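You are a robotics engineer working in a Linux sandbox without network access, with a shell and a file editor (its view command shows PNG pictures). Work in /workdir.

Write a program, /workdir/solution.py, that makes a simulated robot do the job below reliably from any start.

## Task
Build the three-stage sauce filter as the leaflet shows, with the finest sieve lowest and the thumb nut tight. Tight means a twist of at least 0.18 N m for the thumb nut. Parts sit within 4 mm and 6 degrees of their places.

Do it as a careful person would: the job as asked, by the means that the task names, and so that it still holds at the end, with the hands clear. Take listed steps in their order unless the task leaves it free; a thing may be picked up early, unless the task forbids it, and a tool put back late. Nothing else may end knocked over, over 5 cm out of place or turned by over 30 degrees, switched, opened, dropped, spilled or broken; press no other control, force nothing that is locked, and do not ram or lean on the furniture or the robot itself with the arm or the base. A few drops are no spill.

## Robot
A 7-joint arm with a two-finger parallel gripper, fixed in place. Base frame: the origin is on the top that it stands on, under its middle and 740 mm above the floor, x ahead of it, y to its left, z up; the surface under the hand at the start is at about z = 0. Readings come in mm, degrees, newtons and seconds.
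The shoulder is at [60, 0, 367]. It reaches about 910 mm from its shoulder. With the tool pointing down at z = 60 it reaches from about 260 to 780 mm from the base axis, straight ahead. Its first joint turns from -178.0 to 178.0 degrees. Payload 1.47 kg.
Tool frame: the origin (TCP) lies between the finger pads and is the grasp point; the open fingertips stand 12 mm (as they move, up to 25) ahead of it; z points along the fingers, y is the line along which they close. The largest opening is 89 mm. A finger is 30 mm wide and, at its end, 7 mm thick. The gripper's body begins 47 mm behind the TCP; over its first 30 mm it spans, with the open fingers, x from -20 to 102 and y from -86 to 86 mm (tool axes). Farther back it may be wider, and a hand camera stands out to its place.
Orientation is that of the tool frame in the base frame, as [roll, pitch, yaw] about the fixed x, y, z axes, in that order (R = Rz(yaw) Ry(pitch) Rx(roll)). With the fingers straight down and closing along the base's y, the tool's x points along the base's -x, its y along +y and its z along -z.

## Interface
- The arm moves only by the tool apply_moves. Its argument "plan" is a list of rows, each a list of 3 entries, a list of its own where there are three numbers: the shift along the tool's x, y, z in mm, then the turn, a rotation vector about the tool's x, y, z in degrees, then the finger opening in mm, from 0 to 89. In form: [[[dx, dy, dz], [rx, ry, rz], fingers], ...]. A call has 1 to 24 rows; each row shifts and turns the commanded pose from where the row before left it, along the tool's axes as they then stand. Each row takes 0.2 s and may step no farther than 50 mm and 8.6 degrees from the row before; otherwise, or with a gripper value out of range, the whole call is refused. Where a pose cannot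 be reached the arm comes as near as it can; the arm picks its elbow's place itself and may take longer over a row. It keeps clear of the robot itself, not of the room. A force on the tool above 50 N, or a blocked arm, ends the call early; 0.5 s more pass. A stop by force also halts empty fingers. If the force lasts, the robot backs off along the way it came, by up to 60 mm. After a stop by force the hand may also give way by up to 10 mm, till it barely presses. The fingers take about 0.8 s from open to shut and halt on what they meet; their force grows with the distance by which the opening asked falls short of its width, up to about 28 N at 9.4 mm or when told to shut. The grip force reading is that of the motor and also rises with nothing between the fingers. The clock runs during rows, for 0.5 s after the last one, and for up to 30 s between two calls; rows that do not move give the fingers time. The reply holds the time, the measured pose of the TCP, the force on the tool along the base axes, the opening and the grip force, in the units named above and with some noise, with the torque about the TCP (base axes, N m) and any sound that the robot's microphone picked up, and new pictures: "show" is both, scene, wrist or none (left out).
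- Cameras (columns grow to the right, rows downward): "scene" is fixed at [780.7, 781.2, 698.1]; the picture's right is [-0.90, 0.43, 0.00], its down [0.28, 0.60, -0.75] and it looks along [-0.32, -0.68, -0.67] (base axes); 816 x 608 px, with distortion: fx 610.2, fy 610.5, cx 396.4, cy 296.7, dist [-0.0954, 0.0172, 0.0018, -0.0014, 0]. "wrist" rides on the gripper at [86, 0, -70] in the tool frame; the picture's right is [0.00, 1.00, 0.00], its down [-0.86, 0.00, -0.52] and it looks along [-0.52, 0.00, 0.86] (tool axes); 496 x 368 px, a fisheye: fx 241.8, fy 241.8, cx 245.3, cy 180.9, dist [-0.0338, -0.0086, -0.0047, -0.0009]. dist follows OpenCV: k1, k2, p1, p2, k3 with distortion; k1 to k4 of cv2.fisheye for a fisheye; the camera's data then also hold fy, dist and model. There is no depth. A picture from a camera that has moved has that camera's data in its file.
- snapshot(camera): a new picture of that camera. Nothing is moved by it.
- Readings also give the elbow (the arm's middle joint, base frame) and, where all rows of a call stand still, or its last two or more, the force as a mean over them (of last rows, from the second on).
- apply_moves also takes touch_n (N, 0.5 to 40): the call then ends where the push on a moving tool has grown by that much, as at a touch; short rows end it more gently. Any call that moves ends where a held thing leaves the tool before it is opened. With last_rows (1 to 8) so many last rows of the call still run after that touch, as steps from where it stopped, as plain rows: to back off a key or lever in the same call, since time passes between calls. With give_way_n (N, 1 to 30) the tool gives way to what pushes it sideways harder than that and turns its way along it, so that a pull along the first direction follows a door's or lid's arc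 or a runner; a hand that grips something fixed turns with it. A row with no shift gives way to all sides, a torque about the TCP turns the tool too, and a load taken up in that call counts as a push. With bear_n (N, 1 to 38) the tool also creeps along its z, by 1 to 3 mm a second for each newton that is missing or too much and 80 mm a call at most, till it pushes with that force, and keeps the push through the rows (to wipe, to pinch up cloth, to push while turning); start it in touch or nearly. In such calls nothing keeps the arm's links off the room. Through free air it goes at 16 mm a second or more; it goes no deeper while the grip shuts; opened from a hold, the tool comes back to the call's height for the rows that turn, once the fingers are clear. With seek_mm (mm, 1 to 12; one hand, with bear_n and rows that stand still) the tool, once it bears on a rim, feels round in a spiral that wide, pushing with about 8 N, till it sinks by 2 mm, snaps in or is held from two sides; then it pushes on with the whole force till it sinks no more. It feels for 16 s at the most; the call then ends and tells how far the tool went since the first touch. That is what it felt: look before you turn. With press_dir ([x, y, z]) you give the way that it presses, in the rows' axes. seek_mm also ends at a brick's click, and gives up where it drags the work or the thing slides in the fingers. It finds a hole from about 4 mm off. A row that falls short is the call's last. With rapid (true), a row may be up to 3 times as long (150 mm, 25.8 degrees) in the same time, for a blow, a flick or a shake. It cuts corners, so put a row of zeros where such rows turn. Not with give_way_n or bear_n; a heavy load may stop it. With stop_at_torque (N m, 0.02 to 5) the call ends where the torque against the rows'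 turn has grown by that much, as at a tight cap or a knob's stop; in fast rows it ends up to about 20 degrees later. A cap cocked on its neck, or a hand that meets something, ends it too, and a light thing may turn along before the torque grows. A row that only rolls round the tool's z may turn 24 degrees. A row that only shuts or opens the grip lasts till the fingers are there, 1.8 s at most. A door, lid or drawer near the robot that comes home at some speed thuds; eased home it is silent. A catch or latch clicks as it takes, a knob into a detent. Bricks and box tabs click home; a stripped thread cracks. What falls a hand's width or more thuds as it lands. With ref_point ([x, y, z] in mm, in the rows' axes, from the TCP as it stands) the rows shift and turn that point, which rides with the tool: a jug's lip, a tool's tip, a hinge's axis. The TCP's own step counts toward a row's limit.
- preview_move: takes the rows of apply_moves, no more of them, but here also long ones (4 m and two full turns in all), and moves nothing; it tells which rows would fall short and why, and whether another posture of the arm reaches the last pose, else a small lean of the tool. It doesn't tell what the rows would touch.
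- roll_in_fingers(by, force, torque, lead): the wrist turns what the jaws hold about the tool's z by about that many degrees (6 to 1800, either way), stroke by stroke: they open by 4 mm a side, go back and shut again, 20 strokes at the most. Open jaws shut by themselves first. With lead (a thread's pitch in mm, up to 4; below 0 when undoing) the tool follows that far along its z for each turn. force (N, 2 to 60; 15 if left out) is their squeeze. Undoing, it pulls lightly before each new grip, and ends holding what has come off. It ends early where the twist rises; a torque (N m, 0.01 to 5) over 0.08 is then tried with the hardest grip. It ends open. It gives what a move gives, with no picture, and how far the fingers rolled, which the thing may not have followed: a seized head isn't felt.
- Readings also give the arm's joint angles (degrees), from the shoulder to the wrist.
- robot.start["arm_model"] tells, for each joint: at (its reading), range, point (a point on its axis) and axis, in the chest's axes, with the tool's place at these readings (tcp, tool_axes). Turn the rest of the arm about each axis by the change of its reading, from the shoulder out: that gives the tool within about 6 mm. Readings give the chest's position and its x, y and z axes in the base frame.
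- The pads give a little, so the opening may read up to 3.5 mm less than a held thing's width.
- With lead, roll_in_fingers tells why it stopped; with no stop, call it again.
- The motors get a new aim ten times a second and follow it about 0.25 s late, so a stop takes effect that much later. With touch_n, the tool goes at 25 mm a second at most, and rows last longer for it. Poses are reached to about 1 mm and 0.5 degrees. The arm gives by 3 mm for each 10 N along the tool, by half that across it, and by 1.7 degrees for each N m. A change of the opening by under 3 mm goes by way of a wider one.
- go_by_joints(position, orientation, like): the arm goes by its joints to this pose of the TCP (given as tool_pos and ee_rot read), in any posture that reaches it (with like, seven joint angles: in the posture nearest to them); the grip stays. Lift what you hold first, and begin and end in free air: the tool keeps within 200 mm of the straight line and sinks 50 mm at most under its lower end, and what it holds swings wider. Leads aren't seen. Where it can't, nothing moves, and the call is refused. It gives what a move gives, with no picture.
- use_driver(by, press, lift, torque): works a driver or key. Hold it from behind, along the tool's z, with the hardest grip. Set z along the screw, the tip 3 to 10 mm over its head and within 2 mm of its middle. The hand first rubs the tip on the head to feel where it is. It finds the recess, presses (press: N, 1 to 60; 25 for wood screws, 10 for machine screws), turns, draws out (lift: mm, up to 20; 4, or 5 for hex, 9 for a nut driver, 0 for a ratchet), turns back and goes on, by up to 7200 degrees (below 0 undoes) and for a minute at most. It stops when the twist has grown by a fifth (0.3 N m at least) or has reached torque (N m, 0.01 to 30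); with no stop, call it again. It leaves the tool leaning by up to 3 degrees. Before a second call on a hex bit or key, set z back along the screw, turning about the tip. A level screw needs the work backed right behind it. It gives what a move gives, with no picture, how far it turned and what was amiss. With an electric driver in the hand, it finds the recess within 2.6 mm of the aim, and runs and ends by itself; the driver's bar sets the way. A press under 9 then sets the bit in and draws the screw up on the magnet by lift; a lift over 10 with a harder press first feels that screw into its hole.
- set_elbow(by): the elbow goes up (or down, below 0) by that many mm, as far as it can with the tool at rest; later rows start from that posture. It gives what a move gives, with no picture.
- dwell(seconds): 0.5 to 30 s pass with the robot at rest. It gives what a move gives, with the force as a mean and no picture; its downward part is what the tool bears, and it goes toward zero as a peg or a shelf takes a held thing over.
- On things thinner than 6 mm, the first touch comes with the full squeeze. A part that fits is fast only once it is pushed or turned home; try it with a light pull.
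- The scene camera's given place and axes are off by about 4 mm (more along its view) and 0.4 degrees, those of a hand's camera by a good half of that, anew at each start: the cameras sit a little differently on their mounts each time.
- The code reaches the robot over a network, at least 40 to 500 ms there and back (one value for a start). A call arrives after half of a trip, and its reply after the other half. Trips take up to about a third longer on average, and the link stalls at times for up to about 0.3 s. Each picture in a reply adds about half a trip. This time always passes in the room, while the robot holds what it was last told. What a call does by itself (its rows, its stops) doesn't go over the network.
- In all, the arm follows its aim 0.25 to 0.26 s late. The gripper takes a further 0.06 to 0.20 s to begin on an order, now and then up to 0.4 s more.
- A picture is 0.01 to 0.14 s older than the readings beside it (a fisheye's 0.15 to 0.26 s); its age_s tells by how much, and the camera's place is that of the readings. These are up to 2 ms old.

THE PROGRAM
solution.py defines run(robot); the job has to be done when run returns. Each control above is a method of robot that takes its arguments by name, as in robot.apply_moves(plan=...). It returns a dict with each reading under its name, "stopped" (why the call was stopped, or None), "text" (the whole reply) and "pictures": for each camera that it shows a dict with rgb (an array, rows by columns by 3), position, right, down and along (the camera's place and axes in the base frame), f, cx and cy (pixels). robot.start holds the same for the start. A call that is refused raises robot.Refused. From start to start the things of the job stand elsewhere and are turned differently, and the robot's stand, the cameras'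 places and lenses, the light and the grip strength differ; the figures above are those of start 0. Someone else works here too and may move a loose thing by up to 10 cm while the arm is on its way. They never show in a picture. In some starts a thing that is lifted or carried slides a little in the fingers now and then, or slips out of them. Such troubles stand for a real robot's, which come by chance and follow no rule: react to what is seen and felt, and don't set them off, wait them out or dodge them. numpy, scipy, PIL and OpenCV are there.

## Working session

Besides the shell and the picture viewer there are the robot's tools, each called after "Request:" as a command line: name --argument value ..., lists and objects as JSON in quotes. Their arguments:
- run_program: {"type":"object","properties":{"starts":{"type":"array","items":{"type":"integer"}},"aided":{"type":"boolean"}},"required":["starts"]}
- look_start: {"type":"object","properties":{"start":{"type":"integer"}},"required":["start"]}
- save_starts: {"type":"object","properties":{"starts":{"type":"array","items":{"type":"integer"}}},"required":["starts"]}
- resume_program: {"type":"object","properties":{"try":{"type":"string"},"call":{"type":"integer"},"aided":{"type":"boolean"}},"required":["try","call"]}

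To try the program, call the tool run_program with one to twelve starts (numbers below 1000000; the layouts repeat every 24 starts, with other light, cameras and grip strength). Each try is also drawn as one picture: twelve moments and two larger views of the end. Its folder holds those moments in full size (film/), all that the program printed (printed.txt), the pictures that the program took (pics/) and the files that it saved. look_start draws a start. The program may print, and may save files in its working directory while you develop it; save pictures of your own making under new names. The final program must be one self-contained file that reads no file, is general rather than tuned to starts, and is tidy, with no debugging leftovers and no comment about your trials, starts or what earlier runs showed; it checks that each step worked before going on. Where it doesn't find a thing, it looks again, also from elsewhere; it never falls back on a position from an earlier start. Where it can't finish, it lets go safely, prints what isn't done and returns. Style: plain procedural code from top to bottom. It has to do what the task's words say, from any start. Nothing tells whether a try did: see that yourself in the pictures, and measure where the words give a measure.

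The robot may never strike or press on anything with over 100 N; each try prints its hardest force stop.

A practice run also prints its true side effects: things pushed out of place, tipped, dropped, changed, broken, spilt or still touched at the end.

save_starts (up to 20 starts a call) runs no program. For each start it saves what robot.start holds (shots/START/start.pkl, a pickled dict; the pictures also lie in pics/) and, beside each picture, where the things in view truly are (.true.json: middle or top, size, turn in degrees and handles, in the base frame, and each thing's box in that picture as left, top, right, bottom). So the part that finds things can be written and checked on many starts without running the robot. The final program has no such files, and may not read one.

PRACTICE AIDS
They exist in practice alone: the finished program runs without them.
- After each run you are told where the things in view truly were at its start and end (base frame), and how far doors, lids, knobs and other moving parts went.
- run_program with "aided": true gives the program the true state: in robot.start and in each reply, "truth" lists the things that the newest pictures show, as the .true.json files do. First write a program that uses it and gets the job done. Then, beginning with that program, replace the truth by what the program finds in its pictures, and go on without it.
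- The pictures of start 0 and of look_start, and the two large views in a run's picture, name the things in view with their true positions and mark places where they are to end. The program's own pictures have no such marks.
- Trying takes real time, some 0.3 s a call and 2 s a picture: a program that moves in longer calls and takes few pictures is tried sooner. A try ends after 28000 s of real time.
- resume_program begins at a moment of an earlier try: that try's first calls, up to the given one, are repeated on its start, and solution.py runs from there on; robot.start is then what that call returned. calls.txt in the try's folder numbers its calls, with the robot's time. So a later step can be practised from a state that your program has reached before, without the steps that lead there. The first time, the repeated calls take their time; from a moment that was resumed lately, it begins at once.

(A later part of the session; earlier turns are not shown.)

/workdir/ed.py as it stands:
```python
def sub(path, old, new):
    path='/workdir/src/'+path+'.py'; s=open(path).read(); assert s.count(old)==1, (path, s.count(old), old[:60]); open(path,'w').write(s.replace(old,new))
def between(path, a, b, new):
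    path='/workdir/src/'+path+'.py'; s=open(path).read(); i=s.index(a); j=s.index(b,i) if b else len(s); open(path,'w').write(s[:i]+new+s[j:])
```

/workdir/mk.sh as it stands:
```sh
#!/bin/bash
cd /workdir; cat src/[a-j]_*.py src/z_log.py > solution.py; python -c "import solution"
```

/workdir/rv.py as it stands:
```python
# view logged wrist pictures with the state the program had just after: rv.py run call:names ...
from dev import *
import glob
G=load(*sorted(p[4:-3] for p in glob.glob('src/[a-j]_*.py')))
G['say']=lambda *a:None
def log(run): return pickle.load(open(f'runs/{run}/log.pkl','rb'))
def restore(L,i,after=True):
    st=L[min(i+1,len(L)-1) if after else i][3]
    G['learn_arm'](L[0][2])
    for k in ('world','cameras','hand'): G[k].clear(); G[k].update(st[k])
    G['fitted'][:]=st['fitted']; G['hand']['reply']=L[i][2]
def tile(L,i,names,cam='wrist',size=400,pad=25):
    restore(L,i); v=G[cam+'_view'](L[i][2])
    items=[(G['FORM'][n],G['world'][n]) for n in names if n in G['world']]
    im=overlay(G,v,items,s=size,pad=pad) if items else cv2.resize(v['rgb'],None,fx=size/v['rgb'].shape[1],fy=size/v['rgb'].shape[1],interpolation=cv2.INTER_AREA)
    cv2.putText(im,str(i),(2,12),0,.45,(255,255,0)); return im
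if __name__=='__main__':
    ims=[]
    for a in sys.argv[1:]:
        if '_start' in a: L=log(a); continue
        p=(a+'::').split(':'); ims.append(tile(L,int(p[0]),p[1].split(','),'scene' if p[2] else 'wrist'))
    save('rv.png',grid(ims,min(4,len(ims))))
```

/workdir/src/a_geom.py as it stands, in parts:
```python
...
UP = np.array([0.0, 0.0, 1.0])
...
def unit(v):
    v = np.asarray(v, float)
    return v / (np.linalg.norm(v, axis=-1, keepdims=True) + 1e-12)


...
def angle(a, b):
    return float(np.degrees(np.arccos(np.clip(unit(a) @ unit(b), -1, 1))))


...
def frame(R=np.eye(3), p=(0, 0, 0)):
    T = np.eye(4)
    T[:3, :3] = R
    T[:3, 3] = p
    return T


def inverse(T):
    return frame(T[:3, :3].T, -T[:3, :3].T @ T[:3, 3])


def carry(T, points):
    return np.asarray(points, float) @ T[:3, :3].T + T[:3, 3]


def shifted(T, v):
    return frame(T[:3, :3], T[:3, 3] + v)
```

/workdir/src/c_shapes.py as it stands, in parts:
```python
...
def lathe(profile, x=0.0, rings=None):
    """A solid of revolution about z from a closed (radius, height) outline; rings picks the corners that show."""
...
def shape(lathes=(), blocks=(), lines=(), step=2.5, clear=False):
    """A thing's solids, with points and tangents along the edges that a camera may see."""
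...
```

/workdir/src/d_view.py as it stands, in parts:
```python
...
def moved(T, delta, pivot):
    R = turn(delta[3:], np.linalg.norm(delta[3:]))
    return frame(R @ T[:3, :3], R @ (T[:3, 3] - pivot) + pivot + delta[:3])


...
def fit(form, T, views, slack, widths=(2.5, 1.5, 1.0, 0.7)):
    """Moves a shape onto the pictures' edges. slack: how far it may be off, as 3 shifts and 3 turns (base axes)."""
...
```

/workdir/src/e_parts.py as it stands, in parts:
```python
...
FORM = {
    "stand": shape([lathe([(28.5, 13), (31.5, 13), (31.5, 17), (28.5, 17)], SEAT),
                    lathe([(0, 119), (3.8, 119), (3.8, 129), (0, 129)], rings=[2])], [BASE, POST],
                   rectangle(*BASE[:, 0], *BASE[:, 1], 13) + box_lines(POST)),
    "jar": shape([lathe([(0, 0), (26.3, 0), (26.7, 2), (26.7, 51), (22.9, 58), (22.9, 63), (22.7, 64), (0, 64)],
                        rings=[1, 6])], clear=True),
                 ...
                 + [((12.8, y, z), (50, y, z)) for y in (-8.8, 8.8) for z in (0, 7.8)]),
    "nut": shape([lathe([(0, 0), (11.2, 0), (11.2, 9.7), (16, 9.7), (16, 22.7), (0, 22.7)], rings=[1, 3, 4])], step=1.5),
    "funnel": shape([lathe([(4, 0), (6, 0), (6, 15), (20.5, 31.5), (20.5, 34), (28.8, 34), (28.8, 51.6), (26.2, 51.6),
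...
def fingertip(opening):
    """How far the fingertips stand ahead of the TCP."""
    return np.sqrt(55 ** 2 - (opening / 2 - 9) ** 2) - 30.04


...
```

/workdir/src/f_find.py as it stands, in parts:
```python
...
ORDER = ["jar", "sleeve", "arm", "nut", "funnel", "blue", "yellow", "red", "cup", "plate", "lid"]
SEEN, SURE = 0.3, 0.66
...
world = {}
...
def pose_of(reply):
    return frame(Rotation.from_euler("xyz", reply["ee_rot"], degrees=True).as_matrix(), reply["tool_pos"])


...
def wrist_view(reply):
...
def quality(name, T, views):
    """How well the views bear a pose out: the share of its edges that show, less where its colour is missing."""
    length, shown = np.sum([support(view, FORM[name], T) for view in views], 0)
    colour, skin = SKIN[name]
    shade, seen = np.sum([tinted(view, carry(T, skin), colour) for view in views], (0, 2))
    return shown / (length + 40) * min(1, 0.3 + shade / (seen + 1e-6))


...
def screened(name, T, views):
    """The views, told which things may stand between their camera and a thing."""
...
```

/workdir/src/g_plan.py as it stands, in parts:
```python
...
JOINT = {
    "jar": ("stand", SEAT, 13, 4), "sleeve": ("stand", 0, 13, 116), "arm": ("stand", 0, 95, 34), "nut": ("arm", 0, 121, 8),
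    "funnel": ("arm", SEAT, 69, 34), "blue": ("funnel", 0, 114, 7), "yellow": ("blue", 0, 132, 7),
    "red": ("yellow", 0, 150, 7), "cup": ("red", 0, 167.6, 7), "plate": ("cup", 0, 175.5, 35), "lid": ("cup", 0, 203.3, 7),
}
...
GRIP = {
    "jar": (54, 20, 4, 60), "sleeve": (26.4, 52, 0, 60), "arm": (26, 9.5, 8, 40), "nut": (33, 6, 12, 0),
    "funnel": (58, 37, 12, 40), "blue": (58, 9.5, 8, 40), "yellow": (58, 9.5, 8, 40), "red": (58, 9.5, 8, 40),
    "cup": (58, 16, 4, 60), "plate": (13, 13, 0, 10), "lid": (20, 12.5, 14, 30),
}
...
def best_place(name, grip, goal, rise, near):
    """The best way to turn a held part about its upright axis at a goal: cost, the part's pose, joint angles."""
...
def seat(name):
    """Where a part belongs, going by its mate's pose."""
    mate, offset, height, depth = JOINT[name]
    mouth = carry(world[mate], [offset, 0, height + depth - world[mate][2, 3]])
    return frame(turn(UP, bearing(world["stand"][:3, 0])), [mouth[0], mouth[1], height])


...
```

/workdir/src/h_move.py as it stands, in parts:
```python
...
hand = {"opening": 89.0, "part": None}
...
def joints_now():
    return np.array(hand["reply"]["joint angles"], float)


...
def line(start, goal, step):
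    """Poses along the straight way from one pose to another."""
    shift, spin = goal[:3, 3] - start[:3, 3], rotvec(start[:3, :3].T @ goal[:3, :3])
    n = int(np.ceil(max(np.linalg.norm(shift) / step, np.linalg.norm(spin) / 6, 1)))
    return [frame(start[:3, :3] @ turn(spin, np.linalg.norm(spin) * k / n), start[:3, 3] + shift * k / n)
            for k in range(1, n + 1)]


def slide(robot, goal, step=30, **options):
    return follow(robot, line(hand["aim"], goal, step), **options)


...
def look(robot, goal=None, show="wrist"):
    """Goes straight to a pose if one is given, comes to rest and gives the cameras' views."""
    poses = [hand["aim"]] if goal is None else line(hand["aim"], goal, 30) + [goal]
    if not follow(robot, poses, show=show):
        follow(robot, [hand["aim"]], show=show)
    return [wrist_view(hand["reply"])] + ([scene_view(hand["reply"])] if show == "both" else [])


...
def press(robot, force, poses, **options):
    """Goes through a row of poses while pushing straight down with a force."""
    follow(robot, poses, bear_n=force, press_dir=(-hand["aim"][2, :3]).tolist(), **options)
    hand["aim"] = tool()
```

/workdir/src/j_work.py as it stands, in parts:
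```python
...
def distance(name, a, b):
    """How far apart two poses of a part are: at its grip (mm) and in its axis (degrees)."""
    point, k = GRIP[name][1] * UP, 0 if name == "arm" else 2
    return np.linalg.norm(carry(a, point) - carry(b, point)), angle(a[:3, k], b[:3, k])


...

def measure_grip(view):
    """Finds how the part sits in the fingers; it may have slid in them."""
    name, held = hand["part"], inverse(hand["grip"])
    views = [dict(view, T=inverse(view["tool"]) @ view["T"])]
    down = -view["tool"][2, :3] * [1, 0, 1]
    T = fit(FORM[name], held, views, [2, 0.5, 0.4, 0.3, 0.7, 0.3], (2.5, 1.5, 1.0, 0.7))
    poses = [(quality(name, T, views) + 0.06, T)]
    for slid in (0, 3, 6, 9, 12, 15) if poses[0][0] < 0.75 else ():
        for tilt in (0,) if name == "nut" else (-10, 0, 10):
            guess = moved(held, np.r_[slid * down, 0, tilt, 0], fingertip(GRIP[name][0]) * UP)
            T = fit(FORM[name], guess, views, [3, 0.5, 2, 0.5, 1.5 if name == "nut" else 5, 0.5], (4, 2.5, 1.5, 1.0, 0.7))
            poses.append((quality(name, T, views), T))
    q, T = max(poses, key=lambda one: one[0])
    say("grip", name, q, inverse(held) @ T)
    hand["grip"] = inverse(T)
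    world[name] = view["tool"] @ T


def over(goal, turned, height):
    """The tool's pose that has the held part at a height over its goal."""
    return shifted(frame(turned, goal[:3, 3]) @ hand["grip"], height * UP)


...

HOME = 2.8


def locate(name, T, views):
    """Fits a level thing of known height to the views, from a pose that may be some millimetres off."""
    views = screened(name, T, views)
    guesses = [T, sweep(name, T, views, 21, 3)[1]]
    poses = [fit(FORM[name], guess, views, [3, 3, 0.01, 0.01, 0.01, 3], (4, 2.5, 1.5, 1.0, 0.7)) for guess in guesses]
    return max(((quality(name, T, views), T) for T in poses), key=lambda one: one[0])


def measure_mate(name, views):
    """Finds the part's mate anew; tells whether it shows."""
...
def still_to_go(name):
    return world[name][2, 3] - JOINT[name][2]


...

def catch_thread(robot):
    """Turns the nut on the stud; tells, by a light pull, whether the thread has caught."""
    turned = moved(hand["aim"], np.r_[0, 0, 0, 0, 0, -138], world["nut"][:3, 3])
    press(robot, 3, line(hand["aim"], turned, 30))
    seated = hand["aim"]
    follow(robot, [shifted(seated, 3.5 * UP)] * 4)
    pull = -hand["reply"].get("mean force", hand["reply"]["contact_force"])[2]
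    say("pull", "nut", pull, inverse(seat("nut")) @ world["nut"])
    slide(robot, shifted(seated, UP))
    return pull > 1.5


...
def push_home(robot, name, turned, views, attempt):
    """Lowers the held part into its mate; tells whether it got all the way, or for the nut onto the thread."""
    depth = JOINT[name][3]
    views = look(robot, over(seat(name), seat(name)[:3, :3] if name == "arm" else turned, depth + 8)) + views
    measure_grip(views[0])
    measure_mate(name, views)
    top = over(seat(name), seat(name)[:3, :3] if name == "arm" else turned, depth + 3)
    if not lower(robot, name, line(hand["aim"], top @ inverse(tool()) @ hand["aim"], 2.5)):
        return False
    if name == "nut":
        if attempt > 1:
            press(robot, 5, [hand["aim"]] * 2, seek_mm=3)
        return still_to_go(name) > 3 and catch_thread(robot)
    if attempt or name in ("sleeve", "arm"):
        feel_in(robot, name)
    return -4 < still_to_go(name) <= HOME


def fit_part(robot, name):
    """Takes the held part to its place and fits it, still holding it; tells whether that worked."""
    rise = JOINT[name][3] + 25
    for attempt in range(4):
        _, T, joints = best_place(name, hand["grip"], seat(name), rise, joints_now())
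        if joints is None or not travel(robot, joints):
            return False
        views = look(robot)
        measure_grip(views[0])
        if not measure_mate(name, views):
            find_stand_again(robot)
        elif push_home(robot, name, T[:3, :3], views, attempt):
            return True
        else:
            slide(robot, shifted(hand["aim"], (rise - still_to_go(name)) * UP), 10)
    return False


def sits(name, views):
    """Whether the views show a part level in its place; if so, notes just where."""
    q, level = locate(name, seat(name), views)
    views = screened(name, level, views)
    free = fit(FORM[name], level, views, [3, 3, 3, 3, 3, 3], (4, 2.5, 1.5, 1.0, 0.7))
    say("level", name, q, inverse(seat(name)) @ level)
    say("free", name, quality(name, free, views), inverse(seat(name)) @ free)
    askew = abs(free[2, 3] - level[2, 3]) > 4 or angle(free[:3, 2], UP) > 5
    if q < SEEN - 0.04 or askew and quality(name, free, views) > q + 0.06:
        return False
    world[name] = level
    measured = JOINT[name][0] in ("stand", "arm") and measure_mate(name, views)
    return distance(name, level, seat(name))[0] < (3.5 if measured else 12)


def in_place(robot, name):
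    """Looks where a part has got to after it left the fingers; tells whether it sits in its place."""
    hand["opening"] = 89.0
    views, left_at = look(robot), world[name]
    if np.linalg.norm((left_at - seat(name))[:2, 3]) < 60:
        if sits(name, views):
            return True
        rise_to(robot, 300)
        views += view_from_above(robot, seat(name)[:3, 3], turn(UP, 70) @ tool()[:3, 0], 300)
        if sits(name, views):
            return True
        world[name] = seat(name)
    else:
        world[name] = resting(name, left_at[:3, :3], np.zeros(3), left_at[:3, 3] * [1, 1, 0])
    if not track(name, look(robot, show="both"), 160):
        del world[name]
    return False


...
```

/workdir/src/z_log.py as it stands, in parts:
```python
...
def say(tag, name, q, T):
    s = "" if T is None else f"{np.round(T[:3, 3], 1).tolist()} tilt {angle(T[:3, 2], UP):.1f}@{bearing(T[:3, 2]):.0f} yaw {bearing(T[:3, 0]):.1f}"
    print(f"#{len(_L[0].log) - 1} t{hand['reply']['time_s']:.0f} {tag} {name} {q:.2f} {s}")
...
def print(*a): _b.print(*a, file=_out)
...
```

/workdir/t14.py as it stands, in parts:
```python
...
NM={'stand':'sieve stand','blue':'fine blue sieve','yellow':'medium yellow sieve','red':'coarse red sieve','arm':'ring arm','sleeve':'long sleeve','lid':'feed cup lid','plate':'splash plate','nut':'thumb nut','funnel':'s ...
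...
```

View /workdir/my/rv.png

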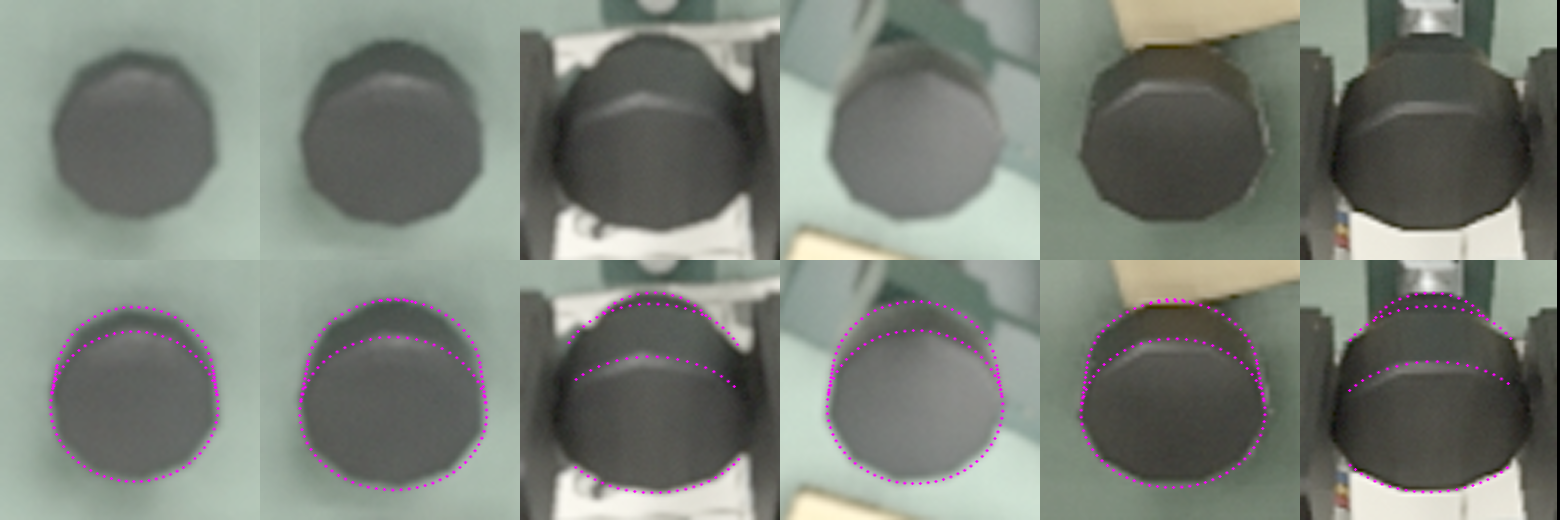

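```bash
cd /workdir; cat > t20.py <<'E'
# error of hover/close estimates in tool axes against the truth
from t14 import *
import re
for run in sys.argv[1:]:
    L=log(run); rows={'track':[],'close':[]}
    for l in open(f'runs/{run}/out.txt'):
        m=re.match(r'#(\d+) t\d+ (track|close) (\w+) ([\d.]+) (\[.*\]) tilt ([\d.]+)',l)
        if not m or m[3] in('arm','leaflet') or float(m[6])>1: continue
        i=int(m[1]); r=L[i][2]; tr={t['name']:t for t in r['truth']}.get(NM[m[3]])
        if not tr or tr['tilt']>1: continue
        e=np.array(eval(m[5]))-tr['centre']; e[2]=0; T=pose_of(r); x=unit(T[:3,0]*[1,1,0])
        rows[m[2]].append((m[3],e@x,e@np.cross(UP,x),r['pictures']['wrist']['age_s']))
    for k,v in rows.items(): print(run,k,' '.join(f'{n[:3]} {a:.1f}/{c:.2f}' for n,a,b,c in v),'| mean',np.mean([x[1:3] for x in v],0))
E
python t20.py 012_start43 012_start35 011_start18
```

```text
012_start43 track jar 0.9/0.21 sle -0.2/0.20 nut 0.3/0.20 fun 0.2/0.20 blu -0.4/0.21 pla 3.7/0.21 yel -0.4/0.21 red -0.8/0.22 cup -0.3/0.22 pla -0.4/0.22 | mean [0.26 1.77]
012_start43 close jar -0.3/0.22 sle -0.5/0.19 nut 2.4/0.21 fun 0.3/0.22 yel -0.6/0.20 red -1.7/0.19 cup -0.2/0.20 pla -0.2/0.21 | mean [-0.1   0.23]
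012_start35 track jar -0.4/0.19 fun -0.6/0.22 blu -0.5/0.20 yel -1.2/0.20 red -0.7/0.20 cup -0.6/0.20 pla -0.3/0.19 lid -0.4/0.22 | mean [-0.56  0.51]
012_start35 close jar -0.4/0.20 fun 0.7/0.20 blu -0.7/0.22 yel -1.0/0.21 red -0.2/0.20 cup -1.1/0.21 pla -0.3/0.20 lid -0.6/0.21 | mean [-0.45  0.04]
011_start18 track jar 1.7/0.23 sle 0.0/0.24 nut 0.2/0.22 fun 0.4/0.21 blu 0.0/0.24 sta 33.4/0.24 yel 0.7/0.22 red -0.5/0.21 | mean [ 4.49 -5.79]
011_start18 close jar 0.8/0.23 sle -0.5/0.24 nut 1.5/0.23 fun 0.3/0.22 yel 0.0/0.24 red -1.1/0.22 | mean [ 0.17 -0.11]
```

```bash
cd /workdir; cat > t21.py <<'E'
from t14 import *
import re,itertools
D=[]
for run in ['012_start43','012_start35','011_start18','011_start12']:
    L=log(run)
    for l in open(f'runs/{run}/out.txt'):
        m=re.match(r'#(\d+) t\d+ (track|close) (nut) ([\d.]+) (\[.*\]) tilt ([\d.]+)',l)
        if not m or float(m[6])>1: continue
        i=int(m[1]); restore(L,i); v=wrist_view(L[i][2]); c=np.array({t['name']:t for t in L[i][2]['truth']}['thumb nut']['centre'])
        D.append((run[-2:]+m[2][0],v,frame(p=c-12*UP)))
print([d[0] for d in D])
for r,lo,top in [(16,9.7,22.7),(15.6,9.7,22.7),(15.3,9.7,22.7),(15.6,10.7,22.7),(15.6,9.7,23.7),(15.3,10.7,23.7),(15.6,10.7,23.7),(15.6,10.7,21.7),(15.3,10.7,22.7),(15,10.7,22.7)]:
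    F=FORM['nut']=shape([lathe([(0,0),(11.2,0),(11.2,lo),(r,lo),(r,top),(0,top)],rings=[1,3,4])],step=1.5); E=[];Qs=[]
    for _,v,T in D:
        x=unit(v['tool'][:3,0]*[1,1,0]); es=[]
        for off in (-1.5,1.5):
            P=fit(F,shifted(T,off*x),[v],[4,4,.01,.01,.01,5],(4,2.5,1.5,1.,.7)); es.append((P-T)[:3,3]@x)
        E.append(np.mean(es)); Qs.append(quality('nut',P,[v]))
    print(r,lo,top,np.round(E,1),'q %.3f'%np.mean(Qs))
E
python t21.py
```

```text
['43t', '43c', '35t', '35c', '18t', '18c', '12t', '12c', '12t', '12c', '12t', '12c']
16 9.7 22.7 [ 0.3  2.5 -1.1 -1.3  0.2  1.6 -0.6 -0.4 -0.1  0.2  0.   0.2] q 0.484
15.6 9.7 22.7 [ 0.4  2.6 -0.9 -1.   0.3  1.6 -0.4 -0.3  0.   0.3  0.1  0.2] q 0.513
15.3 9.7 22.7 [ 0.4  2.7 -0.8 -0.9  0.3  1.7 -0.3 -0.2  0.1  0.3  0.1  0.4] q 0.466
15.6 10.7 22.7 [ 0.5  2.8 -0.8 -0.9  0.4  1.6 -0.3 -0.3  0.2  0.3  0.1  0.3] q 0.506
15.6 9.7 23.7 [ 0.7  3.  -0.6 -0.5  0.7  2.2 -0.   0.1  0.4  0.8  0.5  0.7] q 0.500
15.3 10.7 23.7 [ 0.9  3.3 -0.3 -0.2  0.8  2.2  0.2  0.3  0.6  0.9  0.6  0.9] q 0.484
15.6 10.7 23.7 [ 0.9  3.2 -0.4 -0.3  0.8  2.2  0.1  0.3  0.5  0.8  0.6  0.8] q 0.507
15.6 10.7 21.7 [ 0.3  2.4 -1.2 -1.5 -0.   1.1 -0.7 -0.9 -0.3 -0.3 -0.3 -0.4] q 0.464
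15.3 10.7 22.7 [ 0.6  2.9 -0.7 -0.7  0.4  1.7 -0.1 -0.3  0.2  0.3  0.2  0.4] q 0.448
15 10.7 22.7 [ 0.9  3.1 -0.5 -0.6  0.6  1.7  0.2 -0.   0.5  0.3  0.2  0.9] q 0.371
```

```bash
cd /workdir; python - <<'E'
from t14 import *
for run,ii in (('012_start43',(70,71,72,73,74)),('011_start18',(57,58,59))):
  L=log(run)
  for i in ii:
    n,kw,r,st=L[i]; p=r.get('pictures',{}).get('wrist')
    print(run,i,n,len(kw.get('plan',[])),[np.round(x[0],1).tolist() for x in kw.get('plan',[])[:3]],r['time_s'],r['tool_pos'],r['ee_rot'],p and np.round(carry(inverse(pose_of(r)),p['position']),1),[t['centre'] for t in r.get('truth',[]) if t['name']=='thumb nut'])
E
grep -n "close" runs/012_start43/out.txt | head -3
```

```text
012_start43 70 go_by_joints 0 [] 193.4 [406.7, 283.2, 121.5] [179.9, -0.4, 164.9] None [[407.0, 283.0, 12.0]]
012_start43 71 apply_moves 1 [[0.0, 0.0, 0.0]] 194.7 [406.6, 283.5, 121.5] [179.8, -0.4, 164.9] [ 83.9  -0.4 -69.1] [[407.0, 283.0, 12.0]]
012_start43 72 apply_moves 3 [[-0.1, -0.3, 25.6], [-0.1, -0.3, 25.6], [0.0, 0.0, 0.0]] 196.4 [405.9, 282.7, 69.9] [-180.0, -0.1, 164.9] [ 84.   -0.7 -69. ] [[407.0, 283.0, 12.0]]
012_start43 73 apply_moves 11 [[0.9, -0.3, 2.5], [0.9, -0.3, 2.5], [0.0, -0.0, 3.9]] 199.7 [404.9, 282.6, 29.6] [-180.0, 0.0, 164.9] None [[407.0, 283.0, 12.0]]
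012_start43 74 apply_moves 1 [[0.0, 0.0, 0.0]] 201.2 [404.9, 282.7, 29.9] [-180.0, 0.0, 164.9] None [[406.0, 282.0, 12.0]]
011_start18 57 apply_moves 1 [[0.0, 0.0, 0.0]] 169.4 [597.3, 132.0, 130.5] [179.8, 0.2, -105.1] [ 85.3   1.8 -68.9] [[597.0, 132.0, 22.0]]
011_start18 58 apply_moves 3 [[0.1, -0.0, 25.0], [0.1, -0.0, 25.0], [0.0, 0.0, 0.0]] 171.4 [597.8, 130.1, 79.8] [179.8, 0.2, -105.1] [ 85.6   1.8 -69.3] [[597.0, 132.0, 22.0]]
011_start18 59 apply_moves 11 [[0.6, 0.4, 2.5], [0.6, 0.4, 2.5], [-0.0, 0.0, 3.9]] 174.3 [596.3, 130.5, 41.2] [179.8, 0.2, -105.1] None [[597.0, 132.0, 22.0]]
21:#14 t61 close nut 0.45 [569.2, 138.0, 9.9] tilt 66.6@-155 yaw -154.9
28:#28 t86 close jar 0.47 [642.8, 402.8, 10.0] tilt 0.0@72 yaw -0.0
41:#43 t114 close sleeve 0.66 [634.4, 196.8, 10.0] tilt 0.0@-6 yaw -0.0
```

```bash
cd /workdir; python - <<'E'
from ed import *
sub('e_parts','(11.2, 9.7), (16, 9.7), (16, 22.7), (0, 22.7)','(11.2, 10), (15.6, 10), (15.6, 22.9), (0, 22.9)')
sub('h_move','line(hand["aim"], goal, 30) + [goal]','line(hand["aim"], goal, 30) + [goal] * 2')
between('j_work','def measure_grip(','def over(','''def measure_grip(view):
    """Finds how the part sits in the fingers; it may have slid in them."""
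    name, held = hand["part"], inverse(hand["grip"])
    views = [dict(view, T=inverse(view["tool"]) @ view["T"])]
    down = -view["tool"][2, :3] * [1, 0, 1]
    sideways = 0.3 if name == "nut" else 2
    T = fit(FORM[name], held, views, [sideways, 0.5, 0.4, 0.3, 0.7, 0.3], (2.5, 1.5, 1.0, 0.7))
    poses = [(quality(name, T, views) + 0.06, T)]
    for slid in (0, 3, 6, 9, 12, 15) if poses[0][0] < 0.75 else ():
        for tilt in (0,) if name == "nut" else (-10, 0, 10):
            guess = moved(held, np.r_[slid * down, 0, tilt, 0], fingertip(GRIP[name][0]) * UP)
            slack = [1.5 * sideways, 0.5, 2, 0.5, 2.5 * sideways, 0.5]
            T = fit(FORM[name], guess, views, slack, (4, 2.5, 1.5, 1.0, 0.7))
            poses.append((quality(name, T, views), T))
    q, T = max(poses, key=lambda one: one[0])
    say("grip", name, q, inverse(held) @ T)
    hand["grip"] = inverse(T)
    world[name] = view["tool"] @ T


''')
sub('j_work','''    turned = moved(hand["aim"], np.r_[0, 0, 0, 0, 0, -138], world["nut"][:3, 3])
''','''    press(robot, 5, [hand["aim"]] * 2, seek_mm=3)
    say("sought", "nut", still_to_go("nut"), inverse(seat("nut")) @ world["nut"])
    turned = moved(hand["aim"], np.r_[0, 0, 0, 0, 0, -min(138, 165 - joints_now()[6])], world["nut"][:3, 3])
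''')
sub('j_work','''        if attempt > 1:
            press(robot, 5, [hand["aim"]] * 2, seek_mm=3)
''','')
sub('j_work','''    return -4 < still_to_go(name) <= HOME
''','''    home = -4 < still_to_go(name) <= HOME
    if home and name in STACK:
        centre_on_ring(robot, name)
    return home
''')
sub('j_work','''def catch_thread(''','''def centre_on_ring(robot, name):
    """Eases the held part, within its play, toward the ring's axis, so that the stack grows straight."""
    off = (seat("funnel") - world[name])[:3, 3] * [1, 1, 0]
    if np.linalg.norm(off) > 0.6:
        slide(robot, shifted(hand["aim"], unit(off) * min(np.linalg.norm(off), 1.5)), 0.8)
        say("eased", name, np.linalg.norm(off), inverse(seat("funnel")) @ world[name])


def catch_thread(''')
sub('j_work','HOME = 2.8\n','HOME = 2.8\nSTACK = ORDER[ORDER.index("funnel"):]\n')
sub('j_work','''        _, T, joints = best_place(name, hand["grip"], seat(name), rise, joints_now())
''','''        near = np.r_[joints_now()[:6], -70] if name == "nut" else joints_now()
        _, T, joints = best_place(name, hand["grip"], seat(name), rise, near)
''')
between('j_work','def sits(','def in_place(','''def sits(name, views):
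    """Whether the views show a part level in its place; if so, notes just where."""
    q, level = locate(name, seat(name), views)
    hidden = screened(name, level, views)
    free = fit(FORM[name], level, hidden, [3, 3, 3, 3, 3, 3], (4, 2.5, 1.5, 1.0, 0.7))
    say("level", name, q, inverse(seat(name)) @ level)
    say("free", name, quality(name, free, hidden), inverse(seat(name)) @ free)
    askew = abs(free[2, 3] - level[2, 3]) > 4 or angle(free[:3, 2], UP) > 5
    if name == "plate":
        if q < 0.1:
            return False
    elif q < SEEN - 0.04 or askew and quality(name, free, hidden) > q + 0.06:
        return False
    world[name] = level
    measured = (name == "plate" or JOINT[name][0] not in STACK) and measure_mate(name, views)
    return distance(name, level, seat(name))[0] < (4 if measured else 12)


''')
E
./mk.sh
```

```text
(no output)
```

Request:
run_program --starts '[26,29,31,33,46,47,32,28]' --aided true

```text
start 26: the program ran to its end; ended at 552 s after 197 calls; force stops 0; side effects: none; picture: runs/013_start26/film.png
truly, at the start (base frame, mm): sieve stand middle [489.0, 156.0, 65.0], turned -126.0 degrees; catch jar middle [679.0, 439.0, 42.0], turned -135.0 degrees; long sleeve middle [615.0, 375.0, 51.0], turned -135.0 degrees; ring arm middle [777.0, 314.0, 22.0], turned -139.0 degrees; steel funnel middle [551.0, 311.0, 38.0], turned -135.0 degrees; fine blue sieve middle [247.0, -84.0, 23.0], turned -110.0 degrees; medium yellow sieve middle [257.0, 134.0, 13.0], turned 146.0 degrees; coarse red sieve middle [279.0, 38.0, 23.0], turned -135.0 degrees; feed cup middle [340.0, -150.0, 23.0], turned 18.0 degrees; splash plate middle [374.0, 94.0, 26.0], turned -148.0 degrees; feed cup lid middle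 [453.0, 14.0, 24.0], turned -35.0 degrees; thumb nut middle [659.0, 224.0, 22.0], turned -80.0 degrees; filter leaflet middle [674.0, -39.0, 133.0], turned -139.0 degrees; sieve board middle [318.0, 0.0, 5.0], turned -135.0 degrees
truly, at the end (base frame, mm): sieve stand middle [489.0, 155.0, 65.0], turned -126.0 degrees; catch jar middle [464.0, 174.0, 45.0], turned -126.0 degrees; long sleeve middle [532.0, 123.0, 54.0], turned -157.0 degrees; ring arm middle [490.0, 154.0, 108.0], turned -127.0 degrees; steel funnel middle [466.0, 173.0, 95.0], turned -142.0 degrees; fine blue sieve middle [466.0, 173.0, 126.0], turned -57.0 degrees; medium yellow sieve middle [465.0, 173.0, 144.0], turned 169.0 degrees; coarse red sieve middle [465.0, 173.0, 162.0], turned -111.0 degrees; feed cup middle [465.0, 173.0, 189.0], turned 72.0 degrees; feed cup lid middle [464.0, 173.0, 217.0], turned 19.0 degrees; thumb nut middle [532.0, 124.0, 132.0], turned 151.0 degrees; filter leaflet middle [674.0, -39.0, 133.0], turned -139.0 degrees; sieve board middle [318.0, 0.0, 5.0], turned -135.0 degrees; funnel board middle [650.0, 333.0, 23.0], turned -135.0 degrees
cpu 81.6 fitted 11 The arm slipped out of the fingers.|The filter is built and the thumb nut is tight.

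start 29: the program ran to its end; ended at 763 s after 249 calls; force stops 0; side effects: none; picture: runs/013_start29/film.png
truly, at the start (base frame, mm): sieve stand middle [507.0, -133.0, 65.0], turned -35.0 degrees; catch jar middle [198.0, 42.0, 42.0], turned -45.0 degrees; long sleeve middle [471.0, 15.0, 41.0], turned -144.0 degrees; ring arm middle [303.0, 76.0, 23.0], turned -135.0 degrees; steel funnel middle [404.0, -50.0, 36.0], turned -45.0 degrees; fine blue sieve middle [670.0, -430.0, 23.0], turned -45.0 degrees; medium yellow sieve middle [496.0, -383.0, 13.0], turned -162.0 degrees; coarse red sieve middle [604.0, -364.0, 23.0], turned -45.0 degrees; feed cup middle [810.0, -298.0, 22.0], turned -123.0 degrees; splash plate middle [672.0, -297.0, 26.0], turned -45.0 degrees; feed cup lid middle [608.0, -243.0, 24.0], turned 88.0 degrees; thumb nut middle [665.0, -180.0, 12.0], turned 108.0 degrees; filter leaflet middle [643.0, 87.0, 133.0], turned -49.0 degrees; funnel board middle [304.0, 14.0, 23.0], turned -45.0 degrees; sieve board middle [643.0, -325.0, 5.0], turned -45.0 degrees
truly, at the end (base frame, mm): sieve stand middle [507.0, -132.0, 65.0], turned -34.0 degrees; catch jar middle [489.0, -156.0, 45.0], turned -90.0 degrees; long sleeve middle [537.0, -88.0, 54.0], turned -162.0 degrees; ring arm middle [507.0, -131.0, 108.0], turned -35.0 degrees; steel funnel middle [490.0, -157.0, 95.0], turned -77.0 degrees; fine blue sieve middle [490.0, -157.0, 126.0], turned -19.0 degrees; medium yellow sieve middle [490.0, -157.0, 144.0], turned -122.0 degrees; coarse red sieve middle [490.0, -158.0, 162.0], turned -34.0 degrees; feed cup middle [489.0, -159.0, 189.0], turned 12.0 degrees; feed cup lid middle [490.0, -159.0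, 217.0], turned 116.0 degrees; thumb nut middle [536.0, -88.0, 132.0], turned 88.0 degrees; filter leaflet middle [643.0, 87.0, 133.0], turned -49.0 degrees; sieve board middle [643.0, -325.0, 5.0], turned -45.0 degrees; funnel board middle [304.0, 14.0, 23.0], turned -45.0 degrees
cpu 94.2 fitted 11 The lid slipped out of the fingers.|The filter is built and the thumb nut is tight.

start 31: the program ran to its end; ended at 616 s after 193 calls; force stops 0; side effects: none; picture: runs/013_start31/film.png
truly, at the start (base frame, mm): sieve stand middle [457.0, 145.0, 65.0], turned 48.0 degrees; catch jar middle [643.0, 403.0, 42.0], turned -135.0 degrees; long sleeve middle [652.0, 170.0, 41.0], turned 100.0 degrees; ring arm middle [742.0, 262.0, 20.0], turned 125.0 degrees; steel funnel middle [516.0, 276.0, 38.0], turned -135.0 degrees; fine blue sieve middle [355.0, -162.0, 13.0], turned 175.0 degrees; medium yellow sieve middle [236.0, 103.0, 13.0], turned -120.0 degrees; coarse red sieve middle [216.0, -6.0, 23.0], turned 1.0 degrees; feed cup middle [204.0, -186.0, 28.0], turned 16.0 degrees; splash plate middle [288.0, -105.0, 26.0], turned -90.0 degrees; feed cup lid middle [406.0, -55.0, 22.0], turned 151.0 degrees; thumb nut middle [578.0, 200.0, 22.0], turned -135.0 degrees; filter leaflet middle [670.0, -53.0, 133.0], turned -132.0 degrees; sieve board middle [276.0, -42.0, 5.0], turned -135.0 degrees
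truly, at the end (base frame, mm): sieve stand middle [456.0, 145.0, 65.0], turned 49.0 degrees; catch jar middle [478.0, 124.0, 45.0], turned -85.0 degrees; long sleeve middle [416.0, 178.0, 54.0], turned 105.0 degrees; ring arm middle [455.0, 145.0, 108.0], turned 49.0 degrees; steel funnel middle [477.0, 124.0, 95.0], turned -115.0 degrees; fine blue sieve middle [476.0, 124.0, 126.0], turned -153.0 degrees; medium yellow sieve middle [477.0, 124.0, 144.0], turned -118.0 degrees; coarse red sieve middle [477.0, 124.0, 162.0], turned 24.0 degrees; feed cup middle [477.0, 124.0, 189.0], turned 137.0 degrees; feed cup lid middle [477.0, 124.0, 217.0], turned -121.0 degrees; thumb nut middle [416.0, 179.0, 132.0], turned -145.0 degrees; filter leaflet middle [670.0, -53.0, 133.0], turned -132.0 degrees; funnel board middle [615.0, 297.0, 23.0], turned -135.0 degrees; sieve board middle [276.0, -42.0, 5.0], turned -135.0 degrees
cpu 88.7 fitted 11 The funnel slipped out of the fingers.|The filter is built and the thumb nut is tight.

start 33: the program ran to its end; ended at 536 s after 189 calls; force stops 0; side effects: none; picture: runs/013_start33/film.png
truly, at the start (base frame, mm): sieve stand middle [506.0, 157.0, 65.0], turned -140.0 degrees; catch jar middle [679.0, 439.0, 42.0], turned -135.0 degrees; long sleeve middle [615.0, 375.0, 51.0], turned -135.0 degrees; ring arm middle [785.0, 331.0, 23.0], turned 47.0 degrees; steel funnel middle [654.0, 190.0, 26.0], turned 134.0 degrees; fine blue sieve middle [205.0, -38.0, 23.0], turned -138.0 degrees; medium yellow sieve middle [390.0, 73.0, 23.0], turned 177.0 degrees; coarse red sieve middle [255.0, 31.0, 23.0], turned -40.0 degrees; feed cup middle [369.0, -119.0, 27.0], turned -34.0 degrees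; splash plate middle [340.0, -23.0, 26.0], turned -159.0 degrees; feed cup lid middle [448.0, -15.0, 24.0], turned -26.0 degrees; thumb nut middle [588.0, 236.0, 22.0], turned -46.0 degrees; sieve board middle [311.0, -17.0, 5.0], turned -138.0 degrees
truly, at the end (base frame, mm): sieve stand middle [506.0, 157.0, 65.0], turned -141.0 degrees; catch jar middle [486.0, 181.0, 45.0], turned -126.0 degrees; long sleeve middle [540.0, 117.0, 54.0], turned 174.0 degrees; ring arm middle [507.0, 156.0, 108.0], turned -141.0 degrees; steel funnel middle [486.0, 179.0, 95.0], turned 143.0 degrees; fine blue sieve middle [485.0, 180.0, 126.0], turned -97.0 degrees; medium yellow sieve middle [486.0, 180.0, 144.0], turned -169.0 degrees; coarse red sieve middle [486.0, 180.0, 162.0], turned -12.0 degrees; feed cup middle [487.0, 180.0, 189.0], turned 21.0 degrees; feed cup lid middle [486.0, 180.0, 217.0], turned -105.0 degrees; thumb nut middle [540.0, 116.0, 132.0], turned 10.0 degrees; filter leaflet middle [694.0, -3.0, 133.0], turned -132.0 degrees; funnel board middle [650.0, 333.0, 23.0], turned -135.0 degrees; sieve board middle [311.0, -17.0, 5.0], turned -138.0 degrees
cpu 70.2 fitted 11 The filter is built and the thumb nut is tight.

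start 46: the program ran to its end; ended at 632 s after 229 calls; force stops 0; side effects: none; picture: runs/013_start46/film.png
truly, at the start (base frame, mm): sieve stand middle [500.0, 154.0, 65.0], turned -131.0 degrees; catch jar middle [679.0, 439.0, 42.0], turned -135.0 degrees; long sleeve middle [615.0, 375.0, 51.0], turned -135.0 degrees; ring arm middle [712.0, 333.0, 23.0], turned 135.0 degrees; steel funnel middle [561.0, 262.0, 36.0], turned 48.0 degrees; fine blue sieve middle [210.0, -30.0, 23.0], turned -135.0 degrees; medium yellow sieve middle [340.0, 102.0, 23.0], turned -135.0 degrees; coarse red sieve middle [281.0, 30.0, 23.0], turned 37.0 degrees; feed cup middle [302.0, -145.0, 32.0], turned 68.0 degrees; splash plate middle [403.0, -66.0, 22.0], turned -125.0 degrees; feed cup lid middle [438.0, 25.0, 24.0], turned 105.0 degrees; thumb nut middle [639.0, 159.0, 15.0], turned -157.0 degrees; filter leaflet middle [644.0, -46.0, 133.0], turned -139.0 degrees; sieve board middle [314.0, -3.0, 5.0], turned -135.0 degrees
truly, at the end (base frame, mm): sieve stand middle [500.0, 152.0, 65.0], turned -133.0 degrees; catch jar middle [477.0, 174.0, 45.0], turned -133.0 degrees; long sleeve middle [537.0, 116.0, 54.0], turned -178.0 degrees; ring arm middle [500.0, 152.0, 108.0], turned -133.0 degrees; steel funnel middle [478.0, 174.0, 95.0], turned 51.0 degrees; fine blue sieve middle [478.0, 174.0, 126.0], turned -66.0 degrees; medium yellow sieve middle [479.0, 174.0, 144.0], turned -120.0 degrees; coarse red sieve middle [480.0, 173.0, 162.0], turned 51.0 degrees; feed cup middle [479.0, 173.0, 189.0], turned 167.0 degrees; feed cup lid middle [480.0, 173.0, 217.0], turned 167.0 degrees; thumb nut middle [538.0, 117.0, 132.0],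 turned 111.0 degrees; filter leaflet middle [644.0, -46.0, 133.0], turned -139.0 degrees; funnel board middle [650.0, 333.0, 23.0], turned -135.0 degrees; sieve board middle [314.0, -3.0, 5.0], turned -135.0 degrees
cpu 96.9 fitted 11 The blue slipped out of the fingers.|The cup slipped out of the fingers.|The filter is built and the thumb nut is tight.

start 47: the program ran to its end; ended at 533 s after 167 calls; force stops 2, the hardest at 50 N; side effects: none; picture: runs/013_start47/film.png
truly, at the start (base frame, mm): sieve stand middle [492.0, -159.0, 65.0], turned 129.0 degrees; catch jar middle [198.0, 42.0, 42.0], turned -45.0 degrees; long sleeve middle [406.0, 85.0, 41.0], turned -155.0 degrees; ring arm middle [271.0, 162.0, 23.0], turned -149.0 degrees; steel funnel middle [325.0, -85.0, 38.0], turned -45.0 degrees; fine blue sieve middle [670.0, -307.0, 23.0], turned 151.0 degrees; medium yellow sieve middle [539.0, -299.0, 23.0], turned -45.0 degrees; coarse red sieve middle [588.0, -382.0, 23.0], turned -25.0 degrees; feed cup middle [737.0, -363.0, 32.0], turned -45.0 degrees; splash plate middle [797.0, -309.0, 20.0], turned 91.0 degrees; feed cup lid middle [606.0, -231.0, 24.0], turned -45.0 degrees; thumb nut middle [421.0, 8.0, 22.0], turned 70.0 degrees; funnel board middle [304.0, 14.0, 23.0], turned -45.0 degrees
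truly, at the end (base frame, mm): sieve stand middle [488.0, -162.0, 65.0], turned 124.0 degrees; catch jar middle [514.0, -145.0, 45.0], turned -67.0 degrees; long sleeve middle [444.0, -191.0, 54.0], turned 151.0 degrees; ring arm middle [488.0, -163.0, 108.0], turned 124.0 degrees; steel funnel middle [514.0, -146.0, 95.0], turned -41.0 degrees; fine blue sieve middle [514.0, -146.0, 126.0], turned 154.0 degrees; medium yellow sieve middle [515.0, -146.0, 144.0], turned -40.0 degrees; coarse red sieve middle [516.0, -146.0, 162.0], turned -8.0 degrees; feed cup middle [516.0, -146.0, 189.0], turned -25.0 degrees; splash plate middle [735.0, -186.0, 16.0], turned 62.0 degrees; feed cup lid middle [606.0, -231.0, 24.0], turned -45.0 degrees; thumb nut middle [445.0, -192.0, 132.0], turned 76.0 degrees; filter leaflet middle [706.0, 44.0, 133.0], turned -43.0 degrees; sieve board middle [643.0, -325.0, 5.0], turned -45.0 degrees
cpu 73.8 fitted 9 Not done: there is nowhere to put the plate. Still to fit: plate, lid.

start 32: the program ran to its end; ended at 661 s after 230 calls; force stops 0; side effects: none; picture: runs/013_start32/film.png
truly, at the start (base frame, mm): sieve stand middle [484.0, 238.0, 65.0], turned -132.0 degrees; catch jar middle [679.0, 509.0, 42.0], turned -135.0 degrees; long sleeve middle [580.0, 321.0, 51.0], turned 70.0 degrees; ring arm middle [798.0, 345.0, 18.0], turned 73.0 degrees; steel funnel middle [551.0, 382.0, 38.0], turned -135.0 degrees; fine blue sieve middle [371.0, -74.0, 13.0], turned -59.0 degrees; medium yellow sieve middle [338.0, 168.0, 23.0], turned -135.0 degrees; coarse red sieve middle [265.0, 86.0, 23.0], turned 36.0 degrees; feed cup middle [274.0, -30.0, 32.0], turned -135.0 degrees; splash plate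 middle [360.0, 53.0, 26.0], turned 90.0 degrees; feed cup lid middle [427.0, 113.0, 24.0], turned 77.0 degrees; thumb nut middle [649.0, 223.0, 17.0], turned 55.0 degrees; sieve board middle [311.0, 64.0, 5.0], turned -135.0 degrees; funnel board middle [650.0, 403.0, 23.0], turned -135.0 degrees; filter leaflet middle [645.0, 29.0, 133.0], turned -132.0 degrees
truly, at the end (base frame, mm): sieve stand middle [487.0, 234.0, 65.0], turned -138.0 degrees; catch jar middle [466.0, 256.0, 45.0], turned 102.0 degrees; long sleeve middle [523.0, 195.0, 54.0], turned 8.0 degrees; ring arm middle [487.0, 233.0, 108.0], turned -138.0 degrees; steel funnel middle [466.0, 256.0, 95.0], turned -138.0 degrees; fine blue sieve middle [466.0, 256.0, 126.0], turned -1.0 degrees; medium yellow sieve middle [467.0, 255.0, 144.0], turned -138.0 degrees; coarse red sieve middle [466.0, 255.0, 162.0], turned 38.0 degrees; feed cup middle [466.0, 255.0, 192.0], turned -103.0 degrees; splash plate middle [360.0, 53.0, 26.0], turned 90.0 degrees; feed cup lid middle [427.0, 113.0, 24.0], turned 77.0 degrees; thumb nut middle [522.0, 195.0, 132.0], turned -122.0 degrees; sieve board middle [311.0, 64.0, 5.0], turned -135.0 degrees
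cpu 128.4 fitted 8 REFUSED go_by_joints it found no way there; nothing moved|REFUSED go_by_joints it found no way there; nothing moved|Not done: the cup was not found. Still to fit: cup, plate, lid.

start 28: the program ran to its end; ended at 784 s after 243 calls; force stops 1, the hardest at 50 N; side effects: none; picture: runs/013_start28/film.png
truly, at the start (base frame, mm): sieve stand middle [266.0, -349.0, 65.0], turned -90.0 degrees; catch jar middle [187.0, -2.0, 42.0], turned -88.0 degrees; long sleeve middle [158.0, -293.0, 13.0], turned 178.0 degrees; ring arm middle [375.0, -48.0, 19.0], turned 117.0 degrees; steel funnel middle [194.0, -182.0, 38.0], turned -88.0 degrees; fine blue sieve middle [170.0, -678.0, 23.0], turned -90.0 degrees; medium yellow sieve middle [170.0, -492.0, 23.0], turned -90.0 degrees; coarse red sieve middle [148.0, -581.0, 23.0], turned -70.0 degrees; feed cup middle [303.0, -614.0, 32.0], turned 150.0 degrees; splash plate middle [360.0, -707.0, 16.0], turned -42.0 degrees; feed cup lid middle [300.0, -487.0, 24.0], turned 52.0 degrees; thumb nut middle [324.0, -183.0, 22.0], turned 41.0 degrees; filter leaflet middle [501.0, -352.0, 133.0], turned -87.0 degrees; funnel board middle [246.0, -94.0, 23.0], turned -88.0 degrees
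truly, at the end (base frame, mm): sieve stand middle [267.0, -348.0, 65.0], turned -90.0 degrees; catch jar middle [237.0, -348.0, 45.0], turned -175.0 degrees; long sleeve middle [319.0, -348.0, 54.0], turned -29.0 degrees; ring arm middle [267.0, -348.0, 108.0], turned -91.0 degrees; steel funnel middle [237.0, -347.0, 95.0], turned -74.0 degrees; fine blue sieve middle [236.0, -347.0, 126.0], turned -49.0 degrees; medium yellow sieve middle [236.0, -347.0, 144.0], turned -47.0 degrees; coarse red sieve middle [236.0, -348.0, 162.0], turned 19.0 degrees; feed cup middle [235.0, -348.0, 189.0], turned 146.0 degrees; feed cup lid middle [235.0, -349.0, 217.0], turned -90.0 degrees; thumb nut middle [319.0, -349.0, 132.0], turned 103.0 degrees; filter leaflet middle [502.0, -352.0, 133.0], turned -86.0 degrees; sieve board middle [225.0, -585.0, 5.0], turned -90.0 degrees; funnel board middle [246.0, -94.0, 23.0], turned -88.0 degrees
cpu 97.8 fitted 11 REFUSED go_by_joints it found no way there; nothing moved|REFUSED go_by_joints it found no way there; nothing moved|REFUSED go_by_joints it found no way there; nothing moved|REFUSED go_by_joints it found no way there; nothing moved|The lid slipped out of the fingers.|The filter is built and the thumb nut is tight.
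```

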